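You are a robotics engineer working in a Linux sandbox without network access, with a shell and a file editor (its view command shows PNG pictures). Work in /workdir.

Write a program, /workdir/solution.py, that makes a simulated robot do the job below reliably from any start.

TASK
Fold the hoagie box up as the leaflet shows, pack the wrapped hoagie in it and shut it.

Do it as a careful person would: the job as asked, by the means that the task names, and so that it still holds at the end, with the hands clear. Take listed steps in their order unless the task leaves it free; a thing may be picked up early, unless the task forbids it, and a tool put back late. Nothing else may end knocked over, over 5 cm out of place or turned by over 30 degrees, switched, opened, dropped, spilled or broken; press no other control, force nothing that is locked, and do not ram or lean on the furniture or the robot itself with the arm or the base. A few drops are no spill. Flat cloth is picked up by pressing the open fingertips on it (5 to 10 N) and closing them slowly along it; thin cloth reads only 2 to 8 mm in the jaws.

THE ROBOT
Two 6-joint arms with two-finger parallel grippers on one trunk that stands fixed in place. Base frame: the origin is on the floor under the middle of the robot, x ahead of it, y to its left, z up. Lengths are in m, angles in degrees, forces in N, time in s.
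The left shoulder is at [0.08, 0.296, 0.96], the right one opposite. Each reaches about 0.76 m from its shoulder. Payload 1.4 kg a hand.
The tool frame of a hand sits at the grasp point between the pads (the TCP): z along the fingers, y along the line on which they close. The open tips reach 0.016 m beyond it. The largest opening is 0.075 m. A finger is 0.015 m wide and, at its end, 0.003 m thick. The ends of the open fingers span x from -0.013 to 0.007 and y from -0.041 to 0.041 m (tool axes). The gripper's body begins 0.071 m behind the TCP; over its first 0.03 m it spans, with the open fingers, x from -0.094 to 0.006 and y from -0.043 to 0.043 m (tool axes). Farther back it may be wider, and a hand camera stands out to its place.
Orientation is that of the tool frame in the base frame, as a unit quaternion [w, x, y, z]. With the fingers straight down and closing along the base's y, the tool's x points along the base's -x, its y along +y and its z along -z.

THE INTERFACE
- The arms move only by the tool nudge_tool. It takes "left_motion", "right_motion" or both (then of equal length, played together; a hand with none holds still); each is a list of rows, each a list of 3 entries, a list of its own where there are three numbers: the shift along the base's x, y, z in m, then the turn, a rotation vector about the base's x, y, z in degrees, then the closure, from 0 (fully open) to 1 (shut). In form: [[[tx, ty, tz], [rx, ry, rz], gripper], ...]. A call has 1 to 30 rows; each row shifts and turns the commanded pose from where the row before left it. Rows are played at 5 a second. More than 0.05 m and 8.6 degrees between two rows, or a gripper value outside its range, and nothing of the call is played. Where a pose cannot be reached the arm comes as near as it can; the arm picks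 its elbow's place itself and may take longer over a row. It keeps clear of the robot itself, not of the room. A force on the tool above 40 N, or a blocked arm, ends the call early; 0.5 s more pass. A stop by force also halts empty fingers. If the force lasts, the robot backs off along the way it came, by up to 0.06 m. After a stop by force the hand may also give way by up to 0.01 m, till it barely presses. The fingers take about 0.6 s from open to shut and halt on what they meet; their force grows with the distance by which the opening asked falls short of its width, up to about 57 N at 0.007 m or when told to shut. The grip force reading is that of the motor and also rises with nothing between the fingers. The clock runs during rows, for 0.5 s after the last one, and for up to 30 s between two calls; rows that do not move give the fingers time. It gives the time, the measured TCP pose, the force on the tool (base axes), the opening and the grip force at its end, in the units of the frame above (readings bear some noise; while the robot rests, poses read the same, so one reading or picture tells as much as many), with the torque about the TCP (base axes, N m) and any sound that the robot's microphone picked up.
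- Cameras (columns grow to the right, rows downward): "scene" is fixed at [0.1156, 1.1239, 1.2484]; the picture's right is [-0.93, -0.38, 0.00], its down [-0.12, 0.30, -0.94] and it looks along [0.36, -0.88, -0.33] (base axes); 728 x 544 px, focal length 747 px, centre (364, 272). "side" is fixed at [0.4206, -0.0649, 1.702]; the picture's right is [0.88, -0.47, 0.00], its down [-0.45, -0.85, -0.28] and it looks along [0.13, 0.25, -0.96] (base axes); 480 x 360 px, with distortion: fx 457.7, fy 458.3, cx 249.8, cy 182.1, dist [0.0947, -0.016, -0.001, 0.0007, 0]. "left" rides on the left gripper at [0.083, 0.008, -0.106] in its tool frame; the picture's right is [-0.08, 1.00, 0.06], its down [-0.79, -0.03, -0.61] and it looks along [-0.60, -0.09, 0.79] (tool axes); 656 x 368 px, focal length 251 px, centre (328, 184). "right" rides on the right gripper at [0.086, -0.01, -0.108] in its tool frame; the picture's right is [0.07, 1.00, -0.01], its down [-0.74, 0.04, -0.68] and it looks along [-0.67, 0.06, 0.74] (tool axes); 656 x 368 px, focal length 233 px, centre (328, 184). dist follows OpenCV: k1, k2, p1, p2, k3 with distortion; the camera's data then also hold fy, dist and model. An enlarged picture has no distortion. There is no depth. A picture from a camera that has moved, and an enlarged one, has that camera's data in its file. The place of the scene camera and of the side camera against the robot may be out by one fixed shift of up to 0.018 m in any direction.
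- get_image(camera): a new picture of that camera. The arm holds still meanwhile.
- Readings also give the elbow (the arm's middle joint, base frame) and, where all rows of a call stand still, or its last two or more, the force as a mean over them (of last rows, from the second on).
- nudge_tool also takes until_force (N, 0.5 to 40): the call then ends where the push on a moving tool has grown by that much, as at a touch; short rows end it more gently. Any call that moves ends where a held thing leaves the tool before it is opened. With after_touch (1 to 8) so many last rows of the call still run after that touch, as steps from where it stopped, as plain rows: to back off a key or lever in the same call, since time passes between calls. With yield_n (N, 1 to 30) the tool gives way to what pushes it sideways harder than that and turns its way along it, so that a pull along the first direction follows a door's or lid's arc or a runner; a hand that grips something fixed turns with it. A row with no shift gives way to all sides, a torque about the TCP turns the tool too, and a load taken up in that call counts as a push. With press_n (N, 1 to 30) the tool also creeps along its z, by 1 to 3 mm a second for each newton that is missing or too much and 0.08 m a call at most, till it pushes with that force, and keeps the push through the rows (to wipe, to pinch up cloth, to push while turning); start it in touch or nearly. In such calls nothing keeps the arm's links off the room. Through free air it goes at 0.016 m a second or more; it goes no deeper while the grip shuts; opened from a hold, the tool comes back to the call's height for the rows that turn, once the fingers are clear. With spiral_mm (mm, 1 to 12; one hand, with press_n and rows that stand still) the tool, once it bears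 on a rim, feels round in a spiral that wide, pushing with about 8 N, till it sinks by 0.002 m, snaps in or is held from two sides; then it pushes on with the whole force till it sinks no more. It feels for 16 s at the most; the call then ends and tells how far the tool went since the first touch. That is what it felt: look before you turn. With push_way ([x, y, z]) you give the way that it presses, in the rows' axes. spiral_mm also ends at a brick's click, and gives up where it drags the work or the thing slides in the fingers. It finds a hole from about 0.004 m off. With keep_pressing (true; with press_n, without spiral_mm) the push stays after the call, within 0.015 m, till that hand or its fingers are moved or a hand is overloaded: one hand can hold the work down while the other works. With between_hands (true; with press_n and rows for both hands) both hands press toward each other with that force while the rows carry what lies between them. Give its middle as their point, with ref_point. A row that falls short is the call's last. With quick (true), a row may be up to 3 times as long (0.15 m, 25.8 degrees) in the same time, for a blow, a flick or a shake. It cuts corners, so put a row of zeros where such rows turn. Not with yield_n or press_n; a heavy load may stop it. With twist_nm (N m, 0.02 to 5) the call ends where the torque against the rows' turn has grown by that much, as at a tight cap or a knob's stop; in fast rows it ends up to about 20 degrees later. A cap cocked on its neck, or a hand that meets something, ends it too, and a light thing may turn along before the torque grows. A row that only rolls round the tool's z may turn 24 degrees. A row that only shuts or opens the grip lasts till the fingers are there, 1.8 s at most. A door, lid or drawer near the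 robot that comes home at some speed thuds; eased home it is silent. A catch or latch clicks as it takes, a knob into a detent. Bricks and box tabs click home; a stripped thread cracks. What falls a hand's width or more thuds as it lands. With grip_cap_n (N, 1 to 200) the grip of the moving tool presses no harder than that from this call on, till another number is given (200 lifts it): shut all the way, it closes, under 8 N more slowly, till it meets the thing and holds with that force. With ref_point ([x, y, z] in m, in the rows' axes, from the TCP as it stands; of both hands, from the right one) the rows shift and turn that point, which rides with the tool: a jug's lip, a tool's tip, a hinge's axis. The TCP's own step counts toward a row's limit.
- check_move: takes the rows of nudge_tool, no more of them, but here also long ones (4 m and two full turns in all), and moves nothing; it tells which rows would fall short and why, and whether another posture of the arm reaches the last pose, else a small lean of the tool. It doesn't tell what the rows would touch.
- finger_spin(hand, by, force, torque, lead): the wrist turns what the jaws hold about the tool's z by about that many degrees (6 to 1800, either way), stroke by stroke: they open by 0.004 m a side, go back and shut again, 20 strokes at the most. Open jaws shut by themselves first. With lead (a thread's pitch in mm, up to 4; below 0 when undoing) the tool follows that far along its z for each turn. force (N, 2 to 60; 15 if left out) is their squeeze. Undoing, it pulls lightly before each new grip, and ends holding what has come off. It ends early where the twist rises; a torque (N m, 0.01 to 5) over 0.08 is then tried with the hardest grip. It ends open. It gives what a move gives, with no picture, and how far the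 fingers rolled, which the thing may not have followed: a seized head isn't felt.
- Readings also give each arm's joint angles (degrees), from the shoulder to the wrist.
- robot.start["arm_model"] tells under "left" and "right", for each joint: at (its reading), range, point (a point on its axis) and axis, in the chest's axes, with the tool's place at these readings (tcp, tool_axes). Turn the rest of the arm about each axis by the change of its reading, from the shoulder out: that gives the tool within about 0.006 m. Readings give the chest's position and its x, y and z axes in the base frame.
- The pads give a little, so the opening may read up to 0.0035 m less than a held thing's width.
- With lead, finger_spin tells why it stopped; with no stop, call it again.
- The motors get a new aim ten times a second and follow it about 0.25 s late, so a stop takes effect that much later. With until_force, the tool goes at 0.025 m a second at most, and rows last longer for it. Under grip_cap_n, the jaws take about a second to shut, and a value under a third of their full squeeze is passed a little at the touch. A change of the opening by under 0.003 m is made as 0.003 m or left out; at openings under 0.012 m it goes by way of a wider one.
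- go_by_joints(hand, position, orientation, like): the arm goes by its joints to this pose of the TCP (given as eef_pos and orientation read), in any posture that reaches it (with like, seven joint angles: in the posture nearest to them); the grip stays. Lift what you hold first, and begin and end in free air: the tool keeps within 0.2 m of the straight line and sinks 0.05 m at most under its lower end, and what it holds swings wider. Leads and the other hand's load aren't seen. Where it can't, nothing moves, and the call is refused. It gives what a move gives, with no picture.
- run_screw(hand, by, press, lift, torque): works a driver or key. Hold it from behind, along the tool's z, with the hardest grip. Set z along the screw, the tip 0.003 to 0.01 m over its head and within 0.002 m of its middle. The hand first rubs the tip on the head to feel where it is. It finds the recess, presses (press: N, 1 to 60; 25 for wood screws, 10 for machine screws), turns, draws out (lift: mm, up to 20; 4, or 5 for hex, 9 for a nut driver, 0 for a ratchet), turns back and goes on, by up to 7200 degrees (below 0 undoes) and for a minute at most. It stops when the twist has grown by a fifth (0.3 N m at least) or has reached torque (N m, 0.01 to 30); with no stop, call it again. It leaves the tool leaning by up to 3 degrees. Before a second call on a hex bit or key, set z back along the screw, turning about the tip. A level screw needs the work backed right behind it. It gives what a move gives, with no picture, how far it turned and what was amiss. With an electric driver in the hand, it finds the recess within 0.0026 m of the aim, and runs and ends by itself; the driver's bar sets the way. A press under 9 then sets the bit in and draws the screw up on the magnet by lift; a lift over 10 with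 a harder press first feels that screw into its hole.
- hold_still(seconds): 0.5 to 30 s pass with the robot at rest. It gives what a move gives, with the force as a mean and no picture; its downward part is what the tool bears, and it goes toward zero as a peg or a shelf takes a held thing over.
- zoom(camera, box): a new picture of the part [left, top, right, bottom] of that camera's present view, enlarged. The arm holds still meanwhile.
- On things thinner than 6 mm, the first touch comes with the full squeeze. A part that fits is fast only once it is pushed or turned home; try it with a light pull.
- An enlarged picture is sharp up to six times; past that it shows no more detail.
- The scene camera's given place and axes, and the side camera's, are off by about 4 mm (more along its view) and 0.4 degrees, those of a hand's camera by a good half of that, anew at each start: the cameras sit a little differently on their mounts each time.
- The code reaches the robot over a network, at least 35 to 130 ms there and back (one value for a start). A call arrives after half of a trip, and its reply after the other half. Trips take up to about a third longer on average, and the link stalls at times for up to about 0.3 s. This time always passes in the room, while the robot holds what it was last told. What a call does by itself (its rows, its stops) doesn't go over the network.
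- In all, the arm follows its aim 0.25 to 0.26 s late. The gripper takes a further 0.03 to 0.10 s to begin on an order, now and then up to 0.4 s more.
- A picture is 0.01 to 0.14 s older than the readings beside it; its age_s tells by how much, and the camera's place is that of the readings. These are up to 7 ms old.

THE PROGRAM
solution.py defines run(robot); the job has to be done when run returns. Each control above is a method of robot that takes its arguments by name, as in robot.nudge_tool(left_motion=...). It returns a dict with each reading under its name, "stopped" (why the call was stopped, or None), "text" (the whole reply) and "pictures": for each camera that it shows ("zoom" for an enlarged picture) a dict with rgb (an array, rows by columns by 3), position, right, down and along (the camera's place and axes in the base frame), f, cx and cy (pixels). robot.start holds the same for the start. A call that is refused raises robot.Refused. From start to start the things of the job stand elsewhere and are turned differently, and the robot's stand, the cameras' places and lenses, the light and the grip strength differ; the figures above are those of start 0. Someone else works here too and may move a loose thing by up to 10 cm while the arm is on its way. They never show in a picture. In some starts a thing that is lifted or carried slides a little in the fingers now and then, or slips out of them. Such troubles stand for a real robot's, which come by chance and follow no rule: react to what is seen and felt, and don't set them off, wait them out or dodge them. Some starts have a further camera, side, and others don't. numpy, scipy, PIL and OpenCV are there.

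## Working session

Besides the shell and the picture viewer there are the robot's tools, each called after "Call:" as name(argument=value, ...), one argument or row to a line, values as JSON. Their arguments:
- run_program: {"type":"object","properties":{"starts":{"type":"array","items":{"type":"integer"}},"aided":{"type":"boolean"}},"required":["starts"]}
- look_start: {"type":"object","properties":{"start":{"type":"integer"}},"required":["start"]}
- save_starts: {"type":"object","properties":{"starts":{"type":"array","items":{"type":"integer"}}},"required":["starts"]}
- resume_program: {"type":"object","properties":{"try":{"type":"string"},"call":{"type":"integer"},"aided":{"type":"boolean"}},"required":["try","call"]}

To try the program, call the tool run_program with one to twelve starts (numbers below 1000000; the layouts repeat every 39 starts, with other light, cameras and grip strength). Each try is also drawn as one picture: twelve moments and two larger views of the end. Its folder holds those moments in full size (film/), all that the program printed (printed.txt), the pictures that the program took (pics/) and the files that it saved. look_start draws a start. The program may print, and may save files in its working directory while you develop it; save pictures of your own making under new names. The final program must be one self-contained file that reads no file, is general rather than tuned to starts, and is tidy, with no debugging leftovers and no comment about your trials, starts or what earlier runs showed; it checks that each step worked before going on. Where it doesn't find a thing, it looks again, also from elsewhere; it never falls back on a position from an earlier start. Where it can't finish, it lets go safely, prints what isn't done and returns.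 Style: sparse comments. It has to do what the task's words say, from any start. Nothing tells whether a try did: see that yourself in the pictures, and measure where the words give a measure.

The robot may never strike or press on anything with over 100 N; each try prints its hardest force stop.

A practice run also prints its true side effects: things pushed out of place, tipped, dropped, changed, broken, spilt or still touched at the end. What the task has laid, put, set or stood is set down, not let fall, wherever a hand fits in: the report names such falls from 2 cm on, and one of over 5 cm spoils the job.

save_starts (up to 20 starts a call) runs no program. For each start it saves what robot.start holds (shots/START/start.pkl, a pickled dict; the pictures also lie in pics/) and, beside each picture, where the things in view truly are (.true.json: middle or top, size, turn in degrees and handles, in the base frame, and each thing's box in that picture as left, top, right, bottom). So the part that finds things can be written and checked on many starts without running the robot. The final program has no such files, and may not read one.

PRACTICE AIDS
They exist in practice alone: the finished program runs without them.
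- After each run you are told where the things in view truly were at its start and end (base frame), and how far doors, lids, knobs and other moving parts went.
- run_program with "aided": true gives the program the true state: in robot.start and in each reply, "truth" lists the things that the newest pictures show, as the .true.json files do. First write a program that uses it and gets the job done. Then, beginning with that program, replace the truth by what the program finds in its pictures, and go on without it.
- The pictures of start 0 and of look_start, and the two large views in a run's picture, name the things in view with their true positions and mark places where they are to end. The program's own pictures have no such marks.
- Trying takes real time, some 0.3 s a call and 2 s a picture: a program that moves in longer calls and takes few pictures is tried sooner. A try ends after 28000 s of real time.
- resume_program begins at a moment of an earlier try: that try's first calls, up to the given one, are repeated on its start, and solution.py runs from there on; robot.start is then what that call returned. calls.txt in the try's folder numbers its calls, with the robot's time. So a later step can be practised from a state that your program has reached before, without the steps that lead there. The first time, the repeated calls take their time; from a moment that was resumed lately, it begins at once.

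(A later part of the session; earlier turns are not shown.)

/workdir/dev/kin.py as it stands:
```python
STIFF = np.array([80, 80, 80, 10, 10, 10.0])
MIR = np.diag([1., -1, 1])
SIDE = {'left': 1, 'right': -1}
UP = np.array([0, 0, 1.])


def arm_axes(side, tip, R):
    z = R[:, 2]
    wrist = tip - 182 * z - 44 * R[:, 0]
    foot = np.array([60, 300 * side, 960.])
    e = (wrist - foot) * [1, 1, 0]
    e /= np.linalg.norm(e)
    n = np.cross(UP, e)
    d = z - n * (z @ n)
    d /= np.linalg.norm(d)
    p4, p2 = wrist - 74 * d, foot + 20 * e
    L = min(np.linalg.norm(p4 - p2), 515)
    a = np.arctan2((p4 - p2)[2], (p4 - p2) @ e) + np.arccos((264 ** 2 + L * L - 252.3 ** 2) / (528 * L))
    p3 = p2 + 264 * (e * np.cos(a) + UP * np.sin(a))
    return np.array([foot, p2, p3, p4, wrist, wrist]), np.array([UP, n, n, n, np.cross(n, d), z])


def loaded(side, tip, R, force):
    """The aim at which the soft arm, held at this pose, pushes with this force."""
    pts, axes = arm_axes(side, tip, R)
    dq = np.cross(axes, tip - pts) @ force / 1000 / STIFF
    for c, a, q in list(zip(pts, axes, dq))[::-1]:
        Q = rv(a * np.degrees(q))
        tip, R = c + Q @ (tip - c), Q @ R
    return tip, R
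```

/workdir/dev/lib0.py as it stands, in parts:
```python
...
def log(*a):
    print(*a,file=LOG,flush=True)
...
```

Call:
run_program(
  starts=[10,30,7],
  aided=true,
)

```text
start 10: the program ran to its end; ended at 33 s after 37 calls; force stops 0; side effects: none; picture: runs/070_start10/film.png
truly, at the start (base frame, m): hoagie box middle [0.439, 0.093, 0.732], turned -92.0 degrees; wrapped hoagie middle [0.616, -0.139, 0.753], turned -10.0 degrees; hoagie box inside top [0.443, 0.093, 0.733], turned -92.0 degrees; hoagie box right front ear middle [0.353, -0.04, 0.732], turned to -0.0 degrees (shut 90.0, open 0.0); hoagie box right inner wall middle [0.432, -0.12, 0.732], turned to 0.0 degrees (shut 90.0, open 0.0); hoagie box right wall top middle [0.433, -0.087, 0.732], turned to 0.0 degrees (shut 90.0, open 0.0); hoagie box right outer wall middle [0.435, -0.053, 0.732], turned to 0.0 degrees (shut 90.0, open 0.0); hoagie box left front ear middle [0.362, 0.231, 0.732], turned to -0.0 degrees (shut 90.0, open 0.0); hoagie box front wall middle [0.357, 0.096, 0.732], turned to -0.0 degrees (shut 90.0, open 0.0); hoagie box left outer wall middle [0.444, 0.24, 0.732], turned to -0.0 degrees (shut 90.0, open 0.0); hoagie box right back ear middle [0.516, -0.045, 0.732], turned to 0.0 degrees (shut 90.0, open 0.0); hoagie box left wall top middle [0.445, 0.273, 0.732], turned to 0.0 degrees (shut 90.0, open 0.0); hoagie box left inner wall middle [0.446, 0.307, 0.732], turned to 0.0 degrees (shut 90.0, open 0.0); hoagie box left back ear middle [0.525, 0.226, 0.732], turned to 0.0 degrees (shut 90.0, open 0.0); hoagie box back wall middle [0.522, 0.09, 0.732], turned to -0.0 degrees (shut 90.0, open 0.0); hoagie box right lid wing middle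 [0.6, -0.039, 0.732], turned to 0.0 degrees (shut 90.0, open 0.0)
truly, at the end (base frame, m): hoagie box middle [0.439, 0.093, 0.732], turned -92.0 degrees; wrapped hoagie middle [0.616, -0.139, 0.753], turned -10.0 degrees; hoagie box inside top [0.443, 0.093, 0.733], turned -92.0 degrees; hoagie box right front ear middle [0.353, -0.04, 0.732], turned to -0.0 degrees (shut 90.0, open 0.0); hoagie box front wall middle [0.357, 0.096, 0.732], turned to -0.0 degrees (shut 90.0, open 0.0); hoagie box left front ear middle [0.362, 0.231, 0.732], turned to -0.0 degrees (shut 90.0, open 0.0); hoagie box right wall top middle [0.433, -0.087, 0.732], turned to 0.0 degrees (shut 90.0, open 0.0); hoagie box right inner wall middle [0.432, -0.12, 0.732], turned to 0.0 degrees (shut 90.0, open 0.0); hoagie box right outer wall middle [0.435, -0.053, 0.732], turned to 0.0 degrees (shut 90.0, open 0.0); hoagie box left outer wall middle [0.444, 0.24, 0.732], turned to -0.0 degrees (shut 90.0, open 0.0); hoagie box left wall top middle [0.445, 0.273, 0.732], turned to 0.0 degrees (shut 90.0, open 0.0); hoagie box right back ear middle [0.516, -0.045, 0.732], turned to 0.0 degrees (shut 90.0, open 0.0); hoagie box left inner wall middle [0.446, 0.307, 0.732], turned to 0.0 degrees (shut 90.0, open 0.0); hoagie box back wall middle [0.522, 0.09, 0.732], turned to -0.0 degrees (shut 90.0, open 0.0); hoagie box left back ear middle [0.525, 0.226, 0.732], turned to 0.0 degrees (shut 90.0, open 0.0); hoagie box right lid wing middle [0.6, -0.039, 0.732], turned to 0.0 degrees (shut 90.0, open 0.0)
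truly, parts that move: hoagie box right front ear turns from 90 (shut) to 0 (open) degrees: -0 at the start, -0 to -0 on the way, -0 at the end; hoagie box right inner wall turns from 90 (shut) to 0 (open) degrees: 0 at the start, 0 to 0 on the way, 0 at the end; hoagie box right wall top turns from 90 (shut) to 0 (open) degrees: 0 at the start, 0 to 0 on the way, 0 at the end; hoagie box right outer wall turns from 90 (shut) to 0 (open) degrees: 0 at the start, 0 to 0 on the way, 0 at the end; hoagie box left front ear turns from 90 (shut) to 0 (open) degrees: -0 at the start, -0 to -0 on the way, -0 at the end; hoagie box front wall turns from 90 (shut) to 0 (open) degrees: -0 at the start, -0 to -0 on the way, -0 at the end; hoagie box left outer wall turns from 90 (shut) to 0 (open) degrees: -0 at the start, -0 to -0 on the way, -0 at the end; hoagie box right back ear turns from 90 (shut) to 0 (open) degrees: 0 at the start, 0 to 0 on the way, 0 at the end

start 30: the program ran to its end; ended at 30 s after 37 calls; force stops 0; side effects: none; picture: runs/070_start30/film.png
truly, at the start (base frame, m): hoagie box middle [0.409, 0.04, 0.739], turned -99.0 degrees; wrapped hoagie middle [0.602, -0.192, 0.76], turned -12.0 degrees; hoagie box inside top [0.413, 0.04, 0.74], turned -99.0 degrees; hoagie box left front ear middle [0.35, 0.187, 0.739], turned to -0.0 degrees (shut 90.0, open 0.0); hoagie box front wall middle [0.327, 0.053, 0.739], turned to -0.0 degrees (shut 90.0, open 0.0); hoagie box right front ear middle [0.307, -0.081, 0.739], turned to -0.0 degrees (shut 90.0, open 0.0); hoagie box right inner wall middle [0.375, -0.171, 0.739], turned to 0.0 degrees (shut 90.0, open 0.0); hoagie box right wall top middle [0.381, -0.138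, 0.739], turned to 0.0 degrees (shut 90.0, open 0.0); hoagie box left outer wall middle [0.432, 0.185, 0.739], turned to -0.0 degrees (shut 90.0, open 0.0); hoagie box right outer wall middle [0.386, -0.104, 0.739], turned to 0.0 degrees (shut 90.0, open 0.0); hoagie box left wall top middle [0.438, 0.218, 0.739], turned to 0.0 degrees (shut 90.0, open 0.0); hoagie box left inner wall middle [0.443, 0.251, 0.739], turned to 0.0 degrees (shut 90.0, open 0.0); hoagie box right back ear middle [0.468, -0.106, 0.739], turned to 0.0 degrees (shut 90.0, open 0.0); hoagie box left back ear middle [0.511, 0.161, 0.739], turned to 0.0 degrees (shut 90.0, open 0.0); hoagie box back wall middle [0.491, 0.027, 0.739], turned to -0.0 degrees (shut 90.0, open 0.0); hoagie box right lid wing middle [0.552, -0.111, 0.739], turned to 0.0 degrees (shut 90.0, open 0.0)
truly, at the end (base frame, m): hoagie box middle [0.409, 0.04, 0.739], turned -99.0 degrees; wrapped hoagie middle [0.602, -0.192, 0.76], turned -12.0 degrees; hoagie box inside top [0.413, 0.04, 0.74], turned -99.0 degrees; hoagie box left front ear middle [0.35, 0.187, 0.739], turned to -0.0 degrees (shut 90.0, open 0.0); hoagie box right outer wall middle [0.386, -0.104, 0.739], turned to 0.0 degrees (shut 90.0, open 0.0); hoagie box right front ear middle [0.307, -0.081, 0.739], turned to -0.0 degrees (shut 90.0, open 0.0); hoagie box right wall top middle [0.381, -0.138, 0.739], turned to 0.0 degrees (shut 90.0, open 0.0); hoagie box left outer wall middle [0.432, 0.185, 0.739], turned to -0.0 degrees (shut 90.0, open 0.0); hoagie box right inner wall middle [0.375, -0.171, 0.739], turned to 0.0 degrees (shut 90.0, open 0.0); hoagie box left wall top middle [0.438, 0.218, 0.739], turned to 0.0 degrees (shut 90.0, open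 0.0); hoagie box right back ear middle [0.468, -0.106, 0.739], turned to 0.0 degrees (shut 90.0, open 0.0); hoagie box front wall middle [0.327, 0.053, 0.739], turned to -0.0 degrees (shut 90.0, open 0.0); hoagie box left inner wall middle [0.443, 0.251, 0.739], turned to 0.0 degrees (shut 90.0, open 0.0); hoagie box left back ear middle [0.511, 0.161, 0.739], turned to 0.0 degrees (shut 90.0, open 0.0); hoagie box back wall middle [0.491, 0.027, 0.739], turned to -0.0 degrees (shut 90.0, open 0.0); hoagie box right lid wing middle [0.552, -0.111, 0.739], turned to 0.0 degrees (shut 90.0, open 0.0)
truly, parts that move: hoagie box left front ear turns from 90 (shut) to 0 (open) degrees: -0 at the start, -0 to -0 on the way, -0 at the end; hoagie box front wall turns from 90 (shut) to 0 (open) degrees: -0 at the start, -0 to -0 on the way, -0 at the end; hoagie box right front ear turns from 90 (shut) to 0 (open) degrees: -0 at the start, -0 to -0 on the way, -0 at the end; hoagie box right inner wall turns from 90 (shut) to 0 (open) degrees: 0 at the start, 0 to 0 on the way, 0 at the end; hoagie box right wall top turns from 90 (shut) to 0 (open) degrees: 0 at the start, 0 to 0 on the way, 0 at the end; hoagie box left outer wall turns from 90 (shut) to 0 (open) degrees: -0 at the start, -0 to -0 on the way, -0 at the end; hoagie box right outer wall turns from 90 (shut) to 0 (open) degrees: 0 at the start, 0 to 0 on the way, 0 at the end; hoagie box left wall top turns from 90 (shut) to 0 (open) degrees: 0 at the start, 0 to 0 on the way, 0 at the end

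start 7: the program ran to its end; ended at 32 s after 37 calls; force stops 0; side effects: none; picture: runs/070_start7/film.png
truly, at the start (base frame, m): hoagie box middle [0.407, 0.092, 0.744], turned -76.0 degrees; wrapped hoagie middle [0.566, -0.234, 0.765], turned 12.0 degrees; hoagie box inside top [0.41, 0.093, 0.745], turned -76.0 degrees; hoagie box left front ear middle [0.296, 0.204, 0.744], turned to -0.0 degrees (shut 90.0, open 0.0); hoagie box left outer wall middle [0.372, 0.234, 0.744], turned to -0.0 degrees (shut 90.0, open 0.0); hoagie box front wall middle [0.326, 0.072, 0.744], turned to -0.0 degrees (shut 90.0, open 0.0); hoagie box left wall top middle [0.364, 0.267, 0.744], turned to 0.0 degrees (shut 90.0, open 0.0); hoagie box left inner wall middle [0.357, 0.3, 0.744], turned to 0.0 degrees (shut 90.0, open 0.0); hoagie box left back ear middle [0.454, 0.243, 0.744], turned to 0.0 degrees (shut 90.0, open 0.0); hoagie box back wall middle [0.487, 0.111, 0.744], turned to -0.0 degrees (shut 90.0, open 0.0); hoagie box right front ear middle [0.359, -0.059, 0.744], turned to -0.0 degrees (shut 90.0, open 0.0); hoagie box left lid wing middle [0.537, 0.254, 0.744], turned to 0.0 degrees (shut 90.0, open 0.0); hoagie box right outer wall middle [0.441, -0.051, 0.744], turned to 0.0 degrees (shut 90.0, open 0.0); hoagie box lid middle [0.567, 0.13, 0.744], turned to -0.0 degrees (shut 90.0, open 0.0); hoagie box right back ear middle [0.518, -0.021, 0.744], turned to 0.0 degrees (shut 90.0, open 0.0); hoagie box right wall top middle [0.449, -0.084, 0.744], turned to 0.0 degrees (shut 90.0, open 0.0)
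truly, at the end (base frame, m): hoagie box middle [0.407, 0.092, 0.744], turned -76.0 degrees; wrapped hoagie middle [0.566, -0.234, 0.765], turned 12.0 degrees; hoagie box inside top [0.41, 0.093, 0.745], turned -76.0 degrees; hoagie box right front ear middle [0.359, -0.059, 0.744], turned to -0.0 degrees (shut 90.0, open 0.0); hoagie box left outer wall middle [0.372, 0.234, 0.744], turned to -0.0 degrees (shut 90.0, open 0.0); hoagie box left front ear middle [0.296, 0.204, 0.744], turned to -0.0 degrees (shut 90.0, open 0.0); hoagie box right wall top middle [0.449, -0.084, 0.744], turned to 0.0 degrees (shut 90.0, open 0.0); hoagie box right outer wall middle [0.441, -0.051, 0.744], turned to 0.0 degrees (shut 90.0, open 0.0); hoagie box right inner wall middle [0.457, -0.116, 0.744], turned to 0.0 degrees (shut 90.0, open 0.0); hoagie box front wall middle [0.326, 0.072, 0.744], turned to -0.0 degrees (shut 90.0, open 0.0); hoagie box left wall top middle [0.364, 0.267, 0.744], turned to 0.0 degrees (shut 90.0, open 0.0); hoagie box left back ear middle [0.454, 0.243, 0.744], turned to 0.0 degrees (shut 90.0, open 0.0); hoagie box left inner wall middle [0.357, 0.3, 0.744], turned to 0.0 degrees (shut 90.0, open 0.0); hoagie box back wall middle [0.487, 0.111, 0.744], turned to -0.0 degrees (shut 90.0, open 0.0); hoagie box right back ear middle [0.518, -0.021, 0.744], turned to 0.0 degrees (shut 90.0, open 0.0); hoagie box left lid wing middle [0.537, 0.254, 0.744], turned to 0.0 degrees (shut 90.0, open 0.0)
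truly, parts that move: hoagie box left front ear turns from 90 (shut) to 0 (open) degrees: -0 at the start, -0 to -0 on the way, -0 at the end; hoagie box left outer wall turns from 90 (shut) to 0 (open) degrees: -0 at the start, -0 to -0 on the way, -0 at the end; hoagie box front wall turns from 90 (shut) to 0 (open) degrees: -0 at the start, -0 to -0 on the way, -0 at the end; hoagie box left wall top turns from 90 (shut) to 0 (open) degrees: 0 at the start, 0 to 0 on the way, 0 at the end; hoagie box left inner wall turns from 90 (shut) to 0 (open) degrees: 0 at the start, 0 to 0 on the way, 0 at the end; hoagie box left back ear turns from 90 (shut) to 0 (open) degrees: 0 at the start, 0 to 0 on the way, 0 at the end; hoagie box back wall turns from 90 (shut) to 0 (open) degrees: -0 at the start, -0 to -0 on the way, -0 at the end; hoagie box right front ear turns from 90 (shut) to 0 (open) degrees: -0 at the start, -0 to -0 on the way, -0 at the end
```

```bash
mkdir -p /workdir/src && cd /workdir && cat > src/a_geo.py <<'E'
"""Fold the hoagie box, pack the hoagie and shut the lid. Lengths are in mm, angles in degrees."""
import cv2
import numpy as np
from scipy.spatial.transform import Rotation

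UP = np.array([0, 0, 1.])
DOWN = np.diag([-1., 1, -1])
MIRROR = np.diag([1., -1, 1])
HAND = {1: 'left', -1: 'right'}


def vec(*a):
    return np.array(a, float)


def cs(a):
    return np.cos(np.radians(a)), np.sin(np.radians(a))


def unit(v):
    return v / np.maximum(np.linalg.norm(v, axis=-1, keepdims=True), 1e-9)


def rot(v):
    return cv2.Rodrigues(np.radians(np.asarray(v, float)))[0]


def rotvec(R):
    return np.degrees(Rotation.from_matrix(R).as_rotvec())


def Rx(a):
    return rot([a, 0, 0])


def Ry(a):
    return rot([0, a, 0])


def Rz(a):
    return rot([0, 0, a])


# ---------------------------------------------------------------- the box
# Box axes: u toward the lid, v to the left, z up from the table.

def die_line():
    """Panel: parent, point on its crease, axis of the crease, outline in the flat blank."""
    def rect(u0, u1, v0, v1):
        return [(u0, v0), (u1, v0), (u1, v1), (u0, v1)]

    ear = [(55, 112.4), (111, 112.4), (111, 136), (94.5, 160.5), (55, 160.5)]
    wing = [(115, 104.8), (208, 104.8), (190, 156), (157, 156), (138, 146), (123, 128)]
    tuck = [(215.1, -100), (255, -100), (269.5, -85), (269.5, 85), (255, 100), (215.1, 100)]
    panels = {'base': (None, (0, 0), (0, 0), rect(-52.5, 52.5, -115.7, 115.7)),
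              'front': ('base', (-52.5, 0), (0, 1), rect(-113.5, -52.5, -112.4, 112.4)),
              'back': ('base', (52.5, 0), (0, -1), rect(52.5, 113.6, -112.4, 112.4)),
              'lid': ('back', (113.6, 0), (0, -1), rect(113.6, 215.1, -104.8, 104.8)),
              'tuck': ('lid', (215.1, 0), (0, -1), tuck)}
    for s in HAND:
        for name, parent, v, outline in (
                ('front ear', 'front', 112.4, [(-u, v) for u, v in ear[::-1]]),
                ('back ear', 'back', 112.4, ear),
                ('wing', 'lid', 104.8, wing),
                ('outer', 'base', 115.7, rect(-53, 53, 115.7, 176.8)),
                ('top', ('outer', s), 176.8, rect(-50, 50, 176.8, 183.5)),
                ('inner', ('top', s), 183.5, [(-50, 183.5), (50, 183.5), (47, 244), (-47, 244)])):
            panels[name, s] = (parent, (0, v * s), (s, 0), [(u, v * s) for u, v in outline[::s]])
    return panels


PANELS = die_line()
# The state of the box: position, roll, pitch, yaw, then the angle of every crease.
KEYS = ['x', 'y', 'z', 'roll', 'pitch', 'yaw'] + list(PANELS)[1:]
IX = {k: i for i, k in enumerate(KEYS)}


def panel_frames(state):
    frames = {'base': (Rz(state[5]) @ Ry(state[4]) @ Rx(state[3]), state[:3])}
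    for name, angle in zip(KEYS[6:], state[6:]):
        parent, point, axis, _ = PANELS[name]
        R, c = rot([axis[0] * angle, axis[1] * angle, 0]), vec(*point, 1.5)
        R0, t0 = frames[parent]
        frames[name] = R0 @ R, R0 @ (c - R @ c) + t0
    return tuple(map(np.array, zip(*frames.values())))


def outline_tables():
    sides, marks = np.zeros((len(PANELS), 10, 3)), []
    sides[..., 2] = -1e3
    for k, (_, _, _, outline) in enumerate(PANELS.values()):
        corners = np.array(outline, float)
        for i, (a, b) in enumerate(zip(corners, np.roll(corners, -1, 0))):
            d, n = unit(b - a), int(np.linalg.norm(b - a) / 7)
            out = vec(d[1], -d[0])
            sides[k, i] = *out, -out @ a
            marks += [(k, *(a + (b - a) * (j + .5) / n), 1.5, *out, 0) for j in range(n)]
    marks = np.array(marks)
    return sides, marks[:, 0].astype(int), marks[:, 1:4], marks[:, 4:]


SIDES, MARK_PANEL, MARK_POINT, MARK_OUT = outline_tables()


def cast(frames, eye, points):
    """Per panel and point, the share of the way from the eye at which the panel is met."""
    R, t = frames
    e = np.einsum('kij,ki->kj', R, eye - t)[:, None]
    d = (points - eye) @ R
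    share = (1.5 - e[..., 2]) / np.where(abs(d[..., 2]) < 1e-6, 1e-6, d[..., 2])
    hit = e[..., :2] + share[..., None] * d[..., :2]
    inside = (hit @ SIDES[..., :2].transpose(0, 2, 1) + SIDES[:, None, :, 2]).max(-1) < 0
    return np.where(inside & (share > 0), share, np.inf)

E
cat > src/c_vis.py <<'E'

# ---------------------------------------------------------------- seeing

class View:
    """One picture, its camera and the spheres that stand for the arms in it."""

    def __init__(self, name, picture, spheres):
        self.name, self.spheres, self.rgb = name, spheres, np.asarray(picture['rgb'])
        self.f, self.centre = picture['f'], vec(picture['cx'], picture['cy']) - .5
        if picture.get('dist') is not None:
            K = np.array([[self.f, 0, picture['cx']], [0, self.f, picture['cy']], [0, 0, 1.]])
            lens = K * [[1, 1, 1], [1, picture.get('fy', self.f) / self.f, 1], [1, 1, 1]]
            self.rgb = cv2.undistort(self.rgb, lens, np.array(picture['dist'], float), None, K)
        self.eye = np.array(picture['position']) * 1000
        self.R = Rotation.from_matrix(np.array([picture[k] for k in ('right', 'down', 'along')]).T).as_matrix()
        light = np.log(cv2.GaussianBlur(self.rgb.astype(np.float32), (0, 0), .9) + 6)
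        self.warm = light[..., 0] - light[..., 2]
        self.red = light[..., 0] - light[..., 1]
        self.light = light.mean(-1)

    def moved(self, shift):
        return self.eye + shift[:3], rot(shift[3:]) @ self.R

    def project(self, points, shift=np.zeros(6)):
        eye, R = self.moved(shift)
        q = (points - eye) @ R
        return self.centre + self.f * q[..., :2] / np.maximum(q[..., 2:], 1)

    def within(self, pixels, margin=0):
        return ((pixels >= margin) & (pixels <= vec(*self.light.shape[::-1]) - 1 - margin)).all(-1)

    def hidden(self, points):
        ray, c = points - self.eye, self.spheres[:, :3] - self.eye
        far = np.linalg.norm(ray, axis=-1, keepdims=True)
        along = unit(ray) @ c.T
        near = np.clip(along, 0, far)
        return ((c * c).sum(1) - 2 * near * along + near ** 2 < self.spheres[:, 3] ** 2).any(-1)


def pick(image, pixels):
    p = pixels.reshape(len(pixels), -1, 2).astype(np.float32)
    return cv2.remap(image, p, None, cv2.INTER_LINEAR, borderMode=cv2.BORDER_REPLICATE).reshape(pixels.shape[:-1])


def place(frames, panel, points):
    return np.einsum('nij,nj->ni', frames[0][panel], points) + frames[1][panel]


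class Edges:
    """The marks on the outlines of the panels that a view should show."""

    def __init__(self, view, frames, shift):
        eye, R = view.moved(shift)[0], frames[0][MARK_PANEL]
        at = place(frames, MARK_PANEL, MARK_POINT)
        out, face = np.einsum('nij,nj->ni', R, MARK_OUT), R[:, :, 2]
        along = np.cross(face, out)
        across = unit(np.cross(along, at - eye))
        across *= np.where((across * out).sum(1) < 0, -1, 1)[:, None]
        every = np.arange(len(at))
        met = cast(frames, eye, at)
        met[MARK_PANEL, every] = np.inf
        far = np.linalg.norm(at - eye, axis=1)
        beyond = cast(frames, eye, at + 4 * across)
        beyond[MARK_PANEL, every] = np.inf
        other, rim = beyond.argmin(0), np.isinf(beyond.min(0))
        normal = frames[0][other][:, :, 2]
        flush = ~rim & (abs((normal * face).sum(1)) > .9) & (abs(((at - frames[1][other]) * normal).sum(1) - 1.5) < 5)
        pixels = view.project(at, shift)
        step = view.project(at + along, shift) - pixels
        keep = ((met.min(0) > 1 - 2.5 / far) & ~flush & view.within(pixels, 4) & ~view.hidden(at)
                & (np.linalg.norm(np.cross(along, unit(at - eye)), axis=1) > .25))
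        self.panel, self.rim, self.far = MARK_PANEL[keep], rim[keep], far[keep]
        self.point = (MARK_POINT + 1.5 * np.sign((across * face).sum(1))[:, None] * UP)[keep]
        self.along = unit(step[keep])
        self.across = self.along[:, ::-1] * [1, -1]
        self.across *= np.sign(((view.project(at + across, shift) - pixels)[keep] * self.across).sum(1))[:, None]
        self.weight = np.minimum(np.linalg.norm(step[keep], axis=1) * 7 / 5, 1)
        self.view = view

    def pixels(self, frames, shift):
        return self.view.project(place(frames, self.panel, self.point), shift)

    def search(self, pixels, reach):
        """How far across each mark the picture's edge lies, and how sure that is."""
        n = int(2.5 * np.max(reach)) + 3
        d = np.arange(-n, n + 1.)
        grid = (pixels[:, None, None] + d[:, None, None] * self.across[:, None, None]
                + vec(-2, 0, 2)[:, None] * self.along[:, None, None])
        warm, light = (np.gradient(pick(im, grid).mean(-1), axis=1) for im in (self.view.warm, self.view.light))
        edge = np.where(self.rim[:, None], np.maximum(-warm, 0) / .06, abs(light) / .035)
        peak = (edge >= np.roll(edge, 1, 1)) & (edge > np.roll(edge, -1, 1))
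        bend = np.roll(edge, 1, 1) - 2 * edge + np.roll(edge, -1, 1)
        spot = d + np.clip((np.roll(edge, 1, 1) - np.roll(edge, -1, 1)) / (2 * np.minimum(bend, -1e-6)), -.5, .5)
        pull = peak * edge ** 4 / (1 + edge ** 4) * np.exp(-.5 * (spot / reach[:, None]) ** 2)
        total = pull.sum(1)
        return (pull * spot).sum(1) / (total + 1e-9), pull.max(1)

E
cat > /tmp/cal1.py <<'E'
import pickle,sys,time
exec(open('/workdir/src/a_geo.py').read()+open('/workdir/src/c_vis.py').read())
np.set_printoptions(precision=1,suppress=True,linewidth=200)
def q2R(q): return Rotation.from_quat([*q[1:],q[0]]).as_matrix()
FINGER=np.array([(-1,2,-4,8),(-4,3,-15,11),(-9,5,-28,17),(-17,8,-44,25),(-12,11,-64,24),(-45,11,-64,25),(-78,11,-72,22)],float)
PALM=np.array([(x,y,-98,27) for x in (-12,-45,-78) for y in (-28,0,28)]+[(-44,0,-h,38) for h in (130,165,200)],float)
def spheres(r):
    S=[]
    for h in HAND.values():
        R=q2R(r[h+'_orientation']); p=np.array(r[h+'_eef_pos'])*1000+16*R[:,2]; f=FINGER+[0,r[h+'_opening']*500,0,0]
        A=np.vstack([f,f*[1,-1,1,1],PALM]); S.append(np.c_[A[:,:3]@R.T+p,A[:,3]])
    return np.vstack(S)
def tstate(T):
    x=np.zeros(len(KEYS)); x[:3]=np.array(T['hoagie box']['centre'])*1000-[0,0,1.5]
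    P=[];Q=[]
    for n,(u,v) in {'hoagie box':(0,0),'left outer wall':(0,146.2),'right outer wall':(0,-146.2),'left wall top':(0,180.1),'right wall top':(0,-180.1),'front wall':(-83,0),'back wall':(83,0)}.items():
        if n in T: P.append(u+1j*v); Q.append(complex(*T[n]['centre'][:2])*1000)
    P,Q=np.array(P),np.array(Q); a=np.angle(((Q-Q.mean())*(P-P.mean()).conj()).sum()); c=Q.mean()-np.exp(1j*a)*P.mean()
    x[:2]=c.real,c.imag; x[5]=np.degrees(a); return x
def camfit(v,x):
    fr=panel_frames(x); sh=np.zeros(6); sig=vec(10,10,10,4,4,4)
    for reach in (16,16,12,8,8,5,3,2,1.5,1.5):
        E=Edges(v,fr,sh); p=E.pixels(fr,sh)
        if len(p)<10: return sh,0,0,None
        d,w=E.search(p,np.full(len(p),reach))
        J=np.stack([((E.pixels(fr,sh+np.eye(6)[i]*.01)-p)*E.across).sum(1)/.01 for i in range(6)],1)
        W=w*E.weight/reach**2; H=J.T@(J*W[:,None])+np.diag(sig**-2.); sh=sh+np.linalg.solve(H,J.T@(W*d)-sh/sig**2)
    return sh,w.mean(),len(w),H
def draw(v,x,sh=np.zeros(6)):
    fr=panel_frames(x); E=Edges(v,fr,sh); im=(255*(v.rgb[...,::-1]/255.)**.7).astype(np.uint8)
    for p,r in zip(E.pixels(fr,sh),E.rim): cv2.circle(im,tuple((p*16).astype(int)),20,(0,255,0) if r else (255,0,255),-1,cv2.LINE_AA,4)
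    return im
if __name__=='__main__':
    OUT={}; acc=0;cnt=0
    uu,vv=np.meshgrid(np.arange(-125,285,.4),np.arange(-10,260,.4),indexing='ij')
    for n in (10,30,7):
        T,D=pickle.load(open(f'/workdir/runs/070_start{n}/cal.pkl','rb')); x=tstate(T)
        for s,h in HAND.items():
            for i,(r,P,cmd) in enumerate(D):
                v=View(h,P[h],spheres(r)); sh,q,N,H=camfit(v,x)
                R=q2R(r[h+'_orientation']); p=np.array(r[h+'_eef_pos'])*1000+16*R[:,2]
                e=v.eye+sh[:3]+rot(sh[3:])@(p-v.eye)-p
                OUT[n,s,i]=dict(r=r,p=p,R=R,eye=v.eye,sh=sh,H=H,q=q,e=e)
                if n==10: print(h,i,'tip',e,'rot',sh[3:],'tool',R.T@sh[3:],f'{q:.2f}',N)
                if q>.6:
                  for m in (1,-1):
                    W=np.stack([uu,vv*m,uu*0+2.5],-1)@Rz(x[5]).T+x[:3]; px=v.project(W,sh); ray=W-v.eye; d=np.linalg.norm(ray,axis=-1)
                    w=v.within(px,2)*(ray[...,2]/d)**4/d**3*~cv2.resize(v.hidden(W[::8,::8]).astype(np.uint8),W.shape[1::-1]).astype(bool)
                    im=pick(v.warm,px); im=im-np.median(im[(abs(uu)<50)&(vv<100)&(w>0)]) if ((abs(uu)<50)&(vv<100)&(w>0)).any() else None
                    if im is not None: acc=acc+w*im; cnt=cnt+w
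    pickle.dump(OUT,open('/tmp/cal_out.pkl','wb'))
    im=cv2.cvtColor(np.clip((acc/(cnt+1e-15)+.7)*300,0,255).astype(np.uint8),cv2.COLOR_GRAY2BGR)
    for k,(_,_,_,o) in PANELS.items(): cv2.polylines(im,[(((np.array(o)-[-125,-10])/.4)[:,::-1]*16).astype(np.int32)],True,(0,0,255),1,cv2.LINE_AA,4)
    cv2.imwrite('/workdir/view/m.png',im.transpose(1,0,2))
E
time python3 /tmp/cal1.py
```

```text
left 0 tip [ 1.5  1.  -4.8] rot [ 3.8 -0.8 -3.5] tool [-3.8 -0.8  3.5] 0.72 172
left 1 tip [ 3.8 -1.2 -8.3] rot [ 4.4 -1.2 -1.8] tool [-3.6 -0.   3.4] 0.68 184
left 2 tip [ 2.8  0.4 -7.2] rot [ 2.9 -1.8 -2.3] tool [-0.9  2.9  2.8] 0.74 97
left 3 tip [ 6.3 -0.9 -4.6] rot [ 4.  -1.6 -0.3] tool [-0.6  2.9  3.2] 0.74 97
left 4 tip [-2.  -5.7 -9.3] rot [ 3.2 -1.3 -2.2] tool [0.8 3.2 2.5] 0.74 143
left 5 tip [  0.9 -10.5 -11. ] rot [ 3.6 -0.9 -2.6] tool [-3.1  2.2  2.4] 0.65 116
left 6 tip [  5.2  -6.6 -13.9] rot [ 3.6 -0.6 -1. ] tool [-2.6 -1.5  2.3] 0.72 98
left 7 tip [-2.1 -2.7 -9.1] rot [ 2.4  0.8 -4.1] tool [-2.1 -2.9  3.2] 0.69 71
left 8 tip [ 4.9  2.2 -3. ] rot [ 4.6 -0.4 -1.1] tool [-3.5 -0.4  3.3] 0.69 147
left 9 tip [ 2.2  0.8 -7.3] rot [ 3.2 -1.9 -2.5] tool [-0.9  3.1  3. ] 0.74 97
left 10 tip [ 4.   2.4 -2.1] rot [ 4.7 -0.2  0.3] tool [-3.3 -0.2  3.4] 0.69 117
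left 11 tip [ 2.1  0.8 -5.1] rot [ 3.8 -0.9 -3.5] tool [-3.8 -0.9  3.6] 0.72 172
right 0 tip [ 0.4 -1.7 -0.4] rot [-0.5 -0.2  3.2] tool [ 0.5 -0.2 -3.2] 0.83 171
right 1 tip [ 0.8 -0.7 -2.1] rot [-1.6 -1.2  3. ] tool [ 0.5 -0.  -3.6] 0.80 179
right 2 tip [ 2.5  1.  -1.5] rot [-0.3 -1.   3. ] tool [-0.1  0.3 -3.2] 0.80 157
right 3 tip [ 2.8  1.  -0.5] rot [-2.2 -0.8  2.4] tool [-0.4  0.1 -3.4] 0.78 156
right 4 tip [ 1.6  1.6 -0.1] rot [-0.1 -2.3  2.3] tool [-0.3  0.1 -3.3] 0.77 220
right 5 tip [ 2.3 -0.3 -1.9] rot [-0.4 -2.6  1.8] tool [ 0.1  0.2 -3.1] 0.77 164
right 6 tip [ 1.6 -1.2 -2. ] rot [-1.1 -2.   2.1] tool [ 0.2  0.2 -3.1] 0.78 143
right 7 tip [0.3 1.1 1.6] rot [-0.6 -1.1  3.1] tool [-0.  -1.  -3.2] 0.74 69
right 8 tip [ 1.3 -1.4 -1.2] rot [-2.   0.1  2.7] tool [ 0.4  0.1 -3.4] 0.80 171
right 9 tip [ 2.4  1.  -1.3] rot [-0.3 -1.   3.1] tool [-0.1  0.3 -3.2] 0.80 158
right 10 tip [ 4.2 -1.7 -2.4] rot [-2.8 -0.   2.6] tool [-0.2  0.  -3.8] 0.79 130
right 11 tip [ 0.   0.  -0.7] rot [-0.5 -0.3  3.3] tool [ 0.5 -0.3 -3.3] 0.83 171
real	0m23.271s
user	0m23.041s
sys	0m0.636s
```

View /workdir/view/m.png

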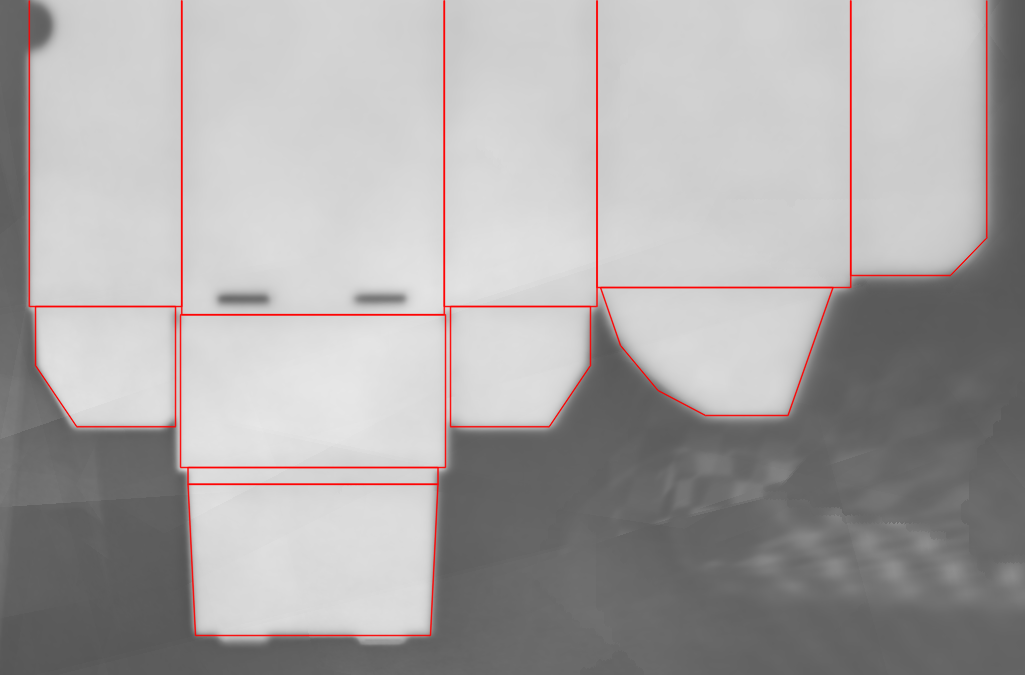

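```bash
cd /workdir && cat > /tmp/cal2.py <<'E'
import pickle,numpy as np
exec(open('/workdir/src/a_geo.py').read()); rv=rot; exec(open('/workdir/dev/kin.py').read())
np.set_printoptions(precision=1,suppress=True,linewidth=200)
OUT=pickle.load(open('/tmp/cal_out.pkl','rb'))
def basis(s,o,at):
    pts,ax=arm_axes(s,o['p'],o['R']); k=np.pi/180; R=o['R']
    tw=lambda a,c:np.r_[np.cross(a,at-c)*k,a]
    return {'joint':(np.array([tw(a,c) for a,c in zip(ax,pts)]),[1.5,1.5,1.5,3,3,3]),
     'base':(np.c_[np.eye(3),np.zeros((3,3))],[10]*3),
     'tool':(np.c_[R.T,np.zeros((3,3))],[10]*3),
     'toolrot':(np.array([tw(a,o['p']) for a in R.T]),[3]*3),
     'grav':(np.array([tw(ax[i],pts[i])*np.cross(o['p']-120*R[:,2]-44*R[:,0]-pts[i],-UP)@np.eye(1)*1 if 0 else tw(ax[i],pts[i])*(np.cross(o['p']-120*R[:,2]-44*R[:,0]-pts[i],-UP)@ax[i])/300 for i in range(1,5)]),[1]*4),
     'cam':(np.vstack([np.c_[R.T,np.zeros((3,3))],[tw(a,o['eye']) for a in R.T]]),[2]*3+[.25]*3)}
for model in (['joint','cam'],['joint','cam','base'],['joint','cam','tool'],['joint','cam','grav'],['joint','cam','base','grav','tool','toolrot']):
    print(model)
    for n in (10,30,7):
        for s in (1,-1):
            O=[OUT[n,s,i] for i in range(12) if OUT[n,s,i]['q']>.55]
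            A=[np.vstack([basis(s,o,o['eye'])[m][0] for m in model]).T for o in O]; sg=np.concatenate([basis(s,O[0],0*UP)[m][1] for m in model])
            W=vec(1,1,1,4,4,4); a=np.vstack([x*W[:,None] for x in A]); y=np.concatenate([o['sh']*W for o in O])
            c=np.linalg.solve(a.T@a+np.diag(sg**-2.),a.T@y); res=np.array([o['sh']-x@c for o,x in zip(O,A)])
            e=np.array([r[:3]+np.cross(np.radians(r[3:]),o['p']-o['eye']) for r,o in zip(res,O)])
            print(' ',n,s,len(O),f"raw max {max(np.linalg.norm(o['e']) for o in O):.0f} res tip rms {np.sqrt((e**2).sum(1).mean()):.2f} rot {np.sqrt((res[:,3:]**2).sum(1).mean()):.2f}",c if len(model)<4 else '')
E
python3 /tmp/cal2.py
```

```text
['joint', 'cam']
  10 1 12 raw max 16 res tip rms 2.05 rot 0.43 [-1.3  0.7 -1.1  1.1 -3.3  2.  -0.2 -2.5  5.9 -0.5 -0.   0.1]
  10 -1 12 raw max 5 res tip rms 1.60 rot 0.33 [ 0.1  0.4 -0.7  0.6  0.3 -3.2  0.4  0.8  1.4 -0.1 -0.2 -0. ]
  30 1 12 raw max 13 res tip rms 2.92 rot 0.65 [ 1.3  0.5 -1.   1.9  1.  -3.4  2.3 -1.3  1.2  0.5 -0.3  0. ]
  30 -1 12 raw max 14 res tip rms 3.02 rot 0.50 [ 0.6 -2.6  3.8 -4.8 -0.4 -0.6 -1.6  0.5 -1.5  0.1 -0.1 -0. ]
  7 1 12 raw max 16 res tip rms 4.43 rot 0.45 [ 0.6  2.4 -3.7  5.2 -0.2  1.5 -1.7 -1.4  5.6  0.3 -0.   0.1]
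  7 -1 12 raw max 12 res tip rms 1.46 rot 0.46 [-0.8 -0.5  0.7 -0.5 -1.7 -0.3  2.2  0.6 -2.7 -0.3 -0.4 -0. ]
['joint', 'cam', 'base']
  10 1 12 raw max 16 res tip rms 1.64 rot 0.35 [-0.9 -0.2 -0.2  1.2 -3.2  2.4 -0.7 -2.5  4.1 -0.4 -0.   0.1  3.3 -4.7 -3. ]
  10 -1 12 raw max 5 res tip rms 1.59 rot 0.33 [ 0.3  0.  -0.4  0.6  0.3 -3.1  0.2  0.8  1.  -0.  -0.1 -0.   1.7 -0.5 -1.2]
  30 1 12 raw max 13 res tip rms 1.46 rot 0.63 [ 0.9 -0.9  1.6  0.8  1.  -3.7  1.5 -1.5 -0.3  0.4 -0.3  0.   9.3  0.3  0.4]
  30 -1 12 raw max 14 res tip rms 1.92 rot 0.46 [ 0.3 -1.3  1.5 -3.9 -0.4 -0.9 -0.9  0.3  0.   0.1 -0.1 -0.  -8.4 -1.4  0.5]
  7 1 12 raw max 16 res tip rms 1.18 rot 0.35 [-0.  -0.5  0.5  3.8 -0.3  1.  -3.3 -1.6  2.   0.2 -0.   0.1 16.3 -0.9 -2.9]
  7 -1 12 raw max 12 res tip rms 1.46 rot 0.46 [-0.7 -0.5  0.6 -0.5 -1.6 -0.2  2.2  0.5 -2.6 -0.3 -0.4 -0.   0.1 -0.8 -0.3]
['joint', 'cam', 'tool']
  10 1 12 raw max 16 res tip rms 2.04 rot 0.42 [-1.3  0.6 -1.1  1.2 -3.3  2.1 -0.  -0.1  0.2 -0.5 -0.   0.  -0.2 -2.7  6.1]
  10 -1 12 raw max 5 res tip rms 1.59 rot 0.33 [ 0.1  0.4 -0.7  0.6  0.3 -3.3  0.   0.   0.1 -0.1 -0.2 -0.   0.4  0.9  1.4]
  30 1 12 raw max 13 res tip rms 2.91 rot 0.65 [ 1.3  0.5 -1.   1.9  1.  -3.3  0.1 -0.1  0.1  0.5 -0.3 -0.   2.3 -1.4  1.3]
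  30 -1 12 raw max 14 res tip rms 3.02 rot 0.50 [ 0.6 -2.6  3.8 -4.8 -0.4 -0.6 -0.1  0.  -0.1  0.1 -0.1 -0.  -1.5  0.5 -1.6]
  7 1 12 raw max 16 res tip rms 4.42 rot 0.46 [ 0.6  2.4 -3.7  5.3 -0.2  1.6 -0.1 -0.1  0.2  0.3 -0.   0.  -1.7 -1.5  5.8]
  7 -1 12 raw max 12 res tip rms 1.45 rot 0.46 [-0.8 -0.4  0.7 -0.6 -1.7 -0.3  0.1  0.  -0.1 -0.3 -0.4 -0.   2.2  0.6 -2.7]
['joint', 'cam', 'grav']
  10 1 12 raw max 16 res tip rms 1.79 rot 0.36 [-1.4  0.8 -1.6  1.  -3.3  1.9 -0.2 -2.4  6.  -0.5 -0.   0.1 -0.1  0.5  0.9 -1.3]
  10 -1 12 raw max 5 res tip rms 1.50 rot 0.32 [ 0.1  0.5 -1.2  0.6  0.3 -3.2  0.3  0.7  1.4 -0.1 -0.2 -0.  -0.1  0.6  0.4 -0.5]
  30 1 12 raw max 13 res tip rms 2.45 rot 0.58 [ 1.3  0.2 -1.6  1.9  1.  -3.4  2.3 -1.2  1.8  0.5 -0.3  0.   0.2  0.7  1.9 -0.4]
  30 -1 12 raw max 14 res tip rms 2.83 rot 0.47 [ 0.6 -2.7  2.8 -4.8 -0.5 -0.6 -1.8  0.4 -1.4  0.1 -0.1 -0.   0.1  1.2 -0.2  1.2]
  7 1 12 raw max 16 res tip rms 3.70 rot 0.49 [ 0.5  3.2 -4.4  5.1 -0.2  1.4 -1.7 -1.1  5.9  0.2 -0.1  0.  -0.8  0.7  1.7  0.1]
  7 -1 12 raw max 12 res tip rms 1.43 rot 0.40 [-0.8 -0.9  0.3 -0.6 -1.7 -0.2  2.2  0.5 -2.4 -0.3 -0.4 -0.   0.3  0.6  0.8  0.5]
['joint', 'cam', 'base', 'grav', 'tool', 'toolrot']
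  10 1 12 raw max 16 res tip rms 1.58 rot 0.32 
  10 -1 12 raw max 5 res tip rms 1.54 rot 0.30 
  30 1 12 raw max 13 res tip rms 1.51 rot 0.53 
  30 -1 12 raw max 14 res tip rms 1.82 rot 0.43 
  7 1 12 raw max 16 res tip rms 1.10 rot 0.27 
  7 -1 12 raw max 12 res tip rms 1.41 rot 0.38 
```

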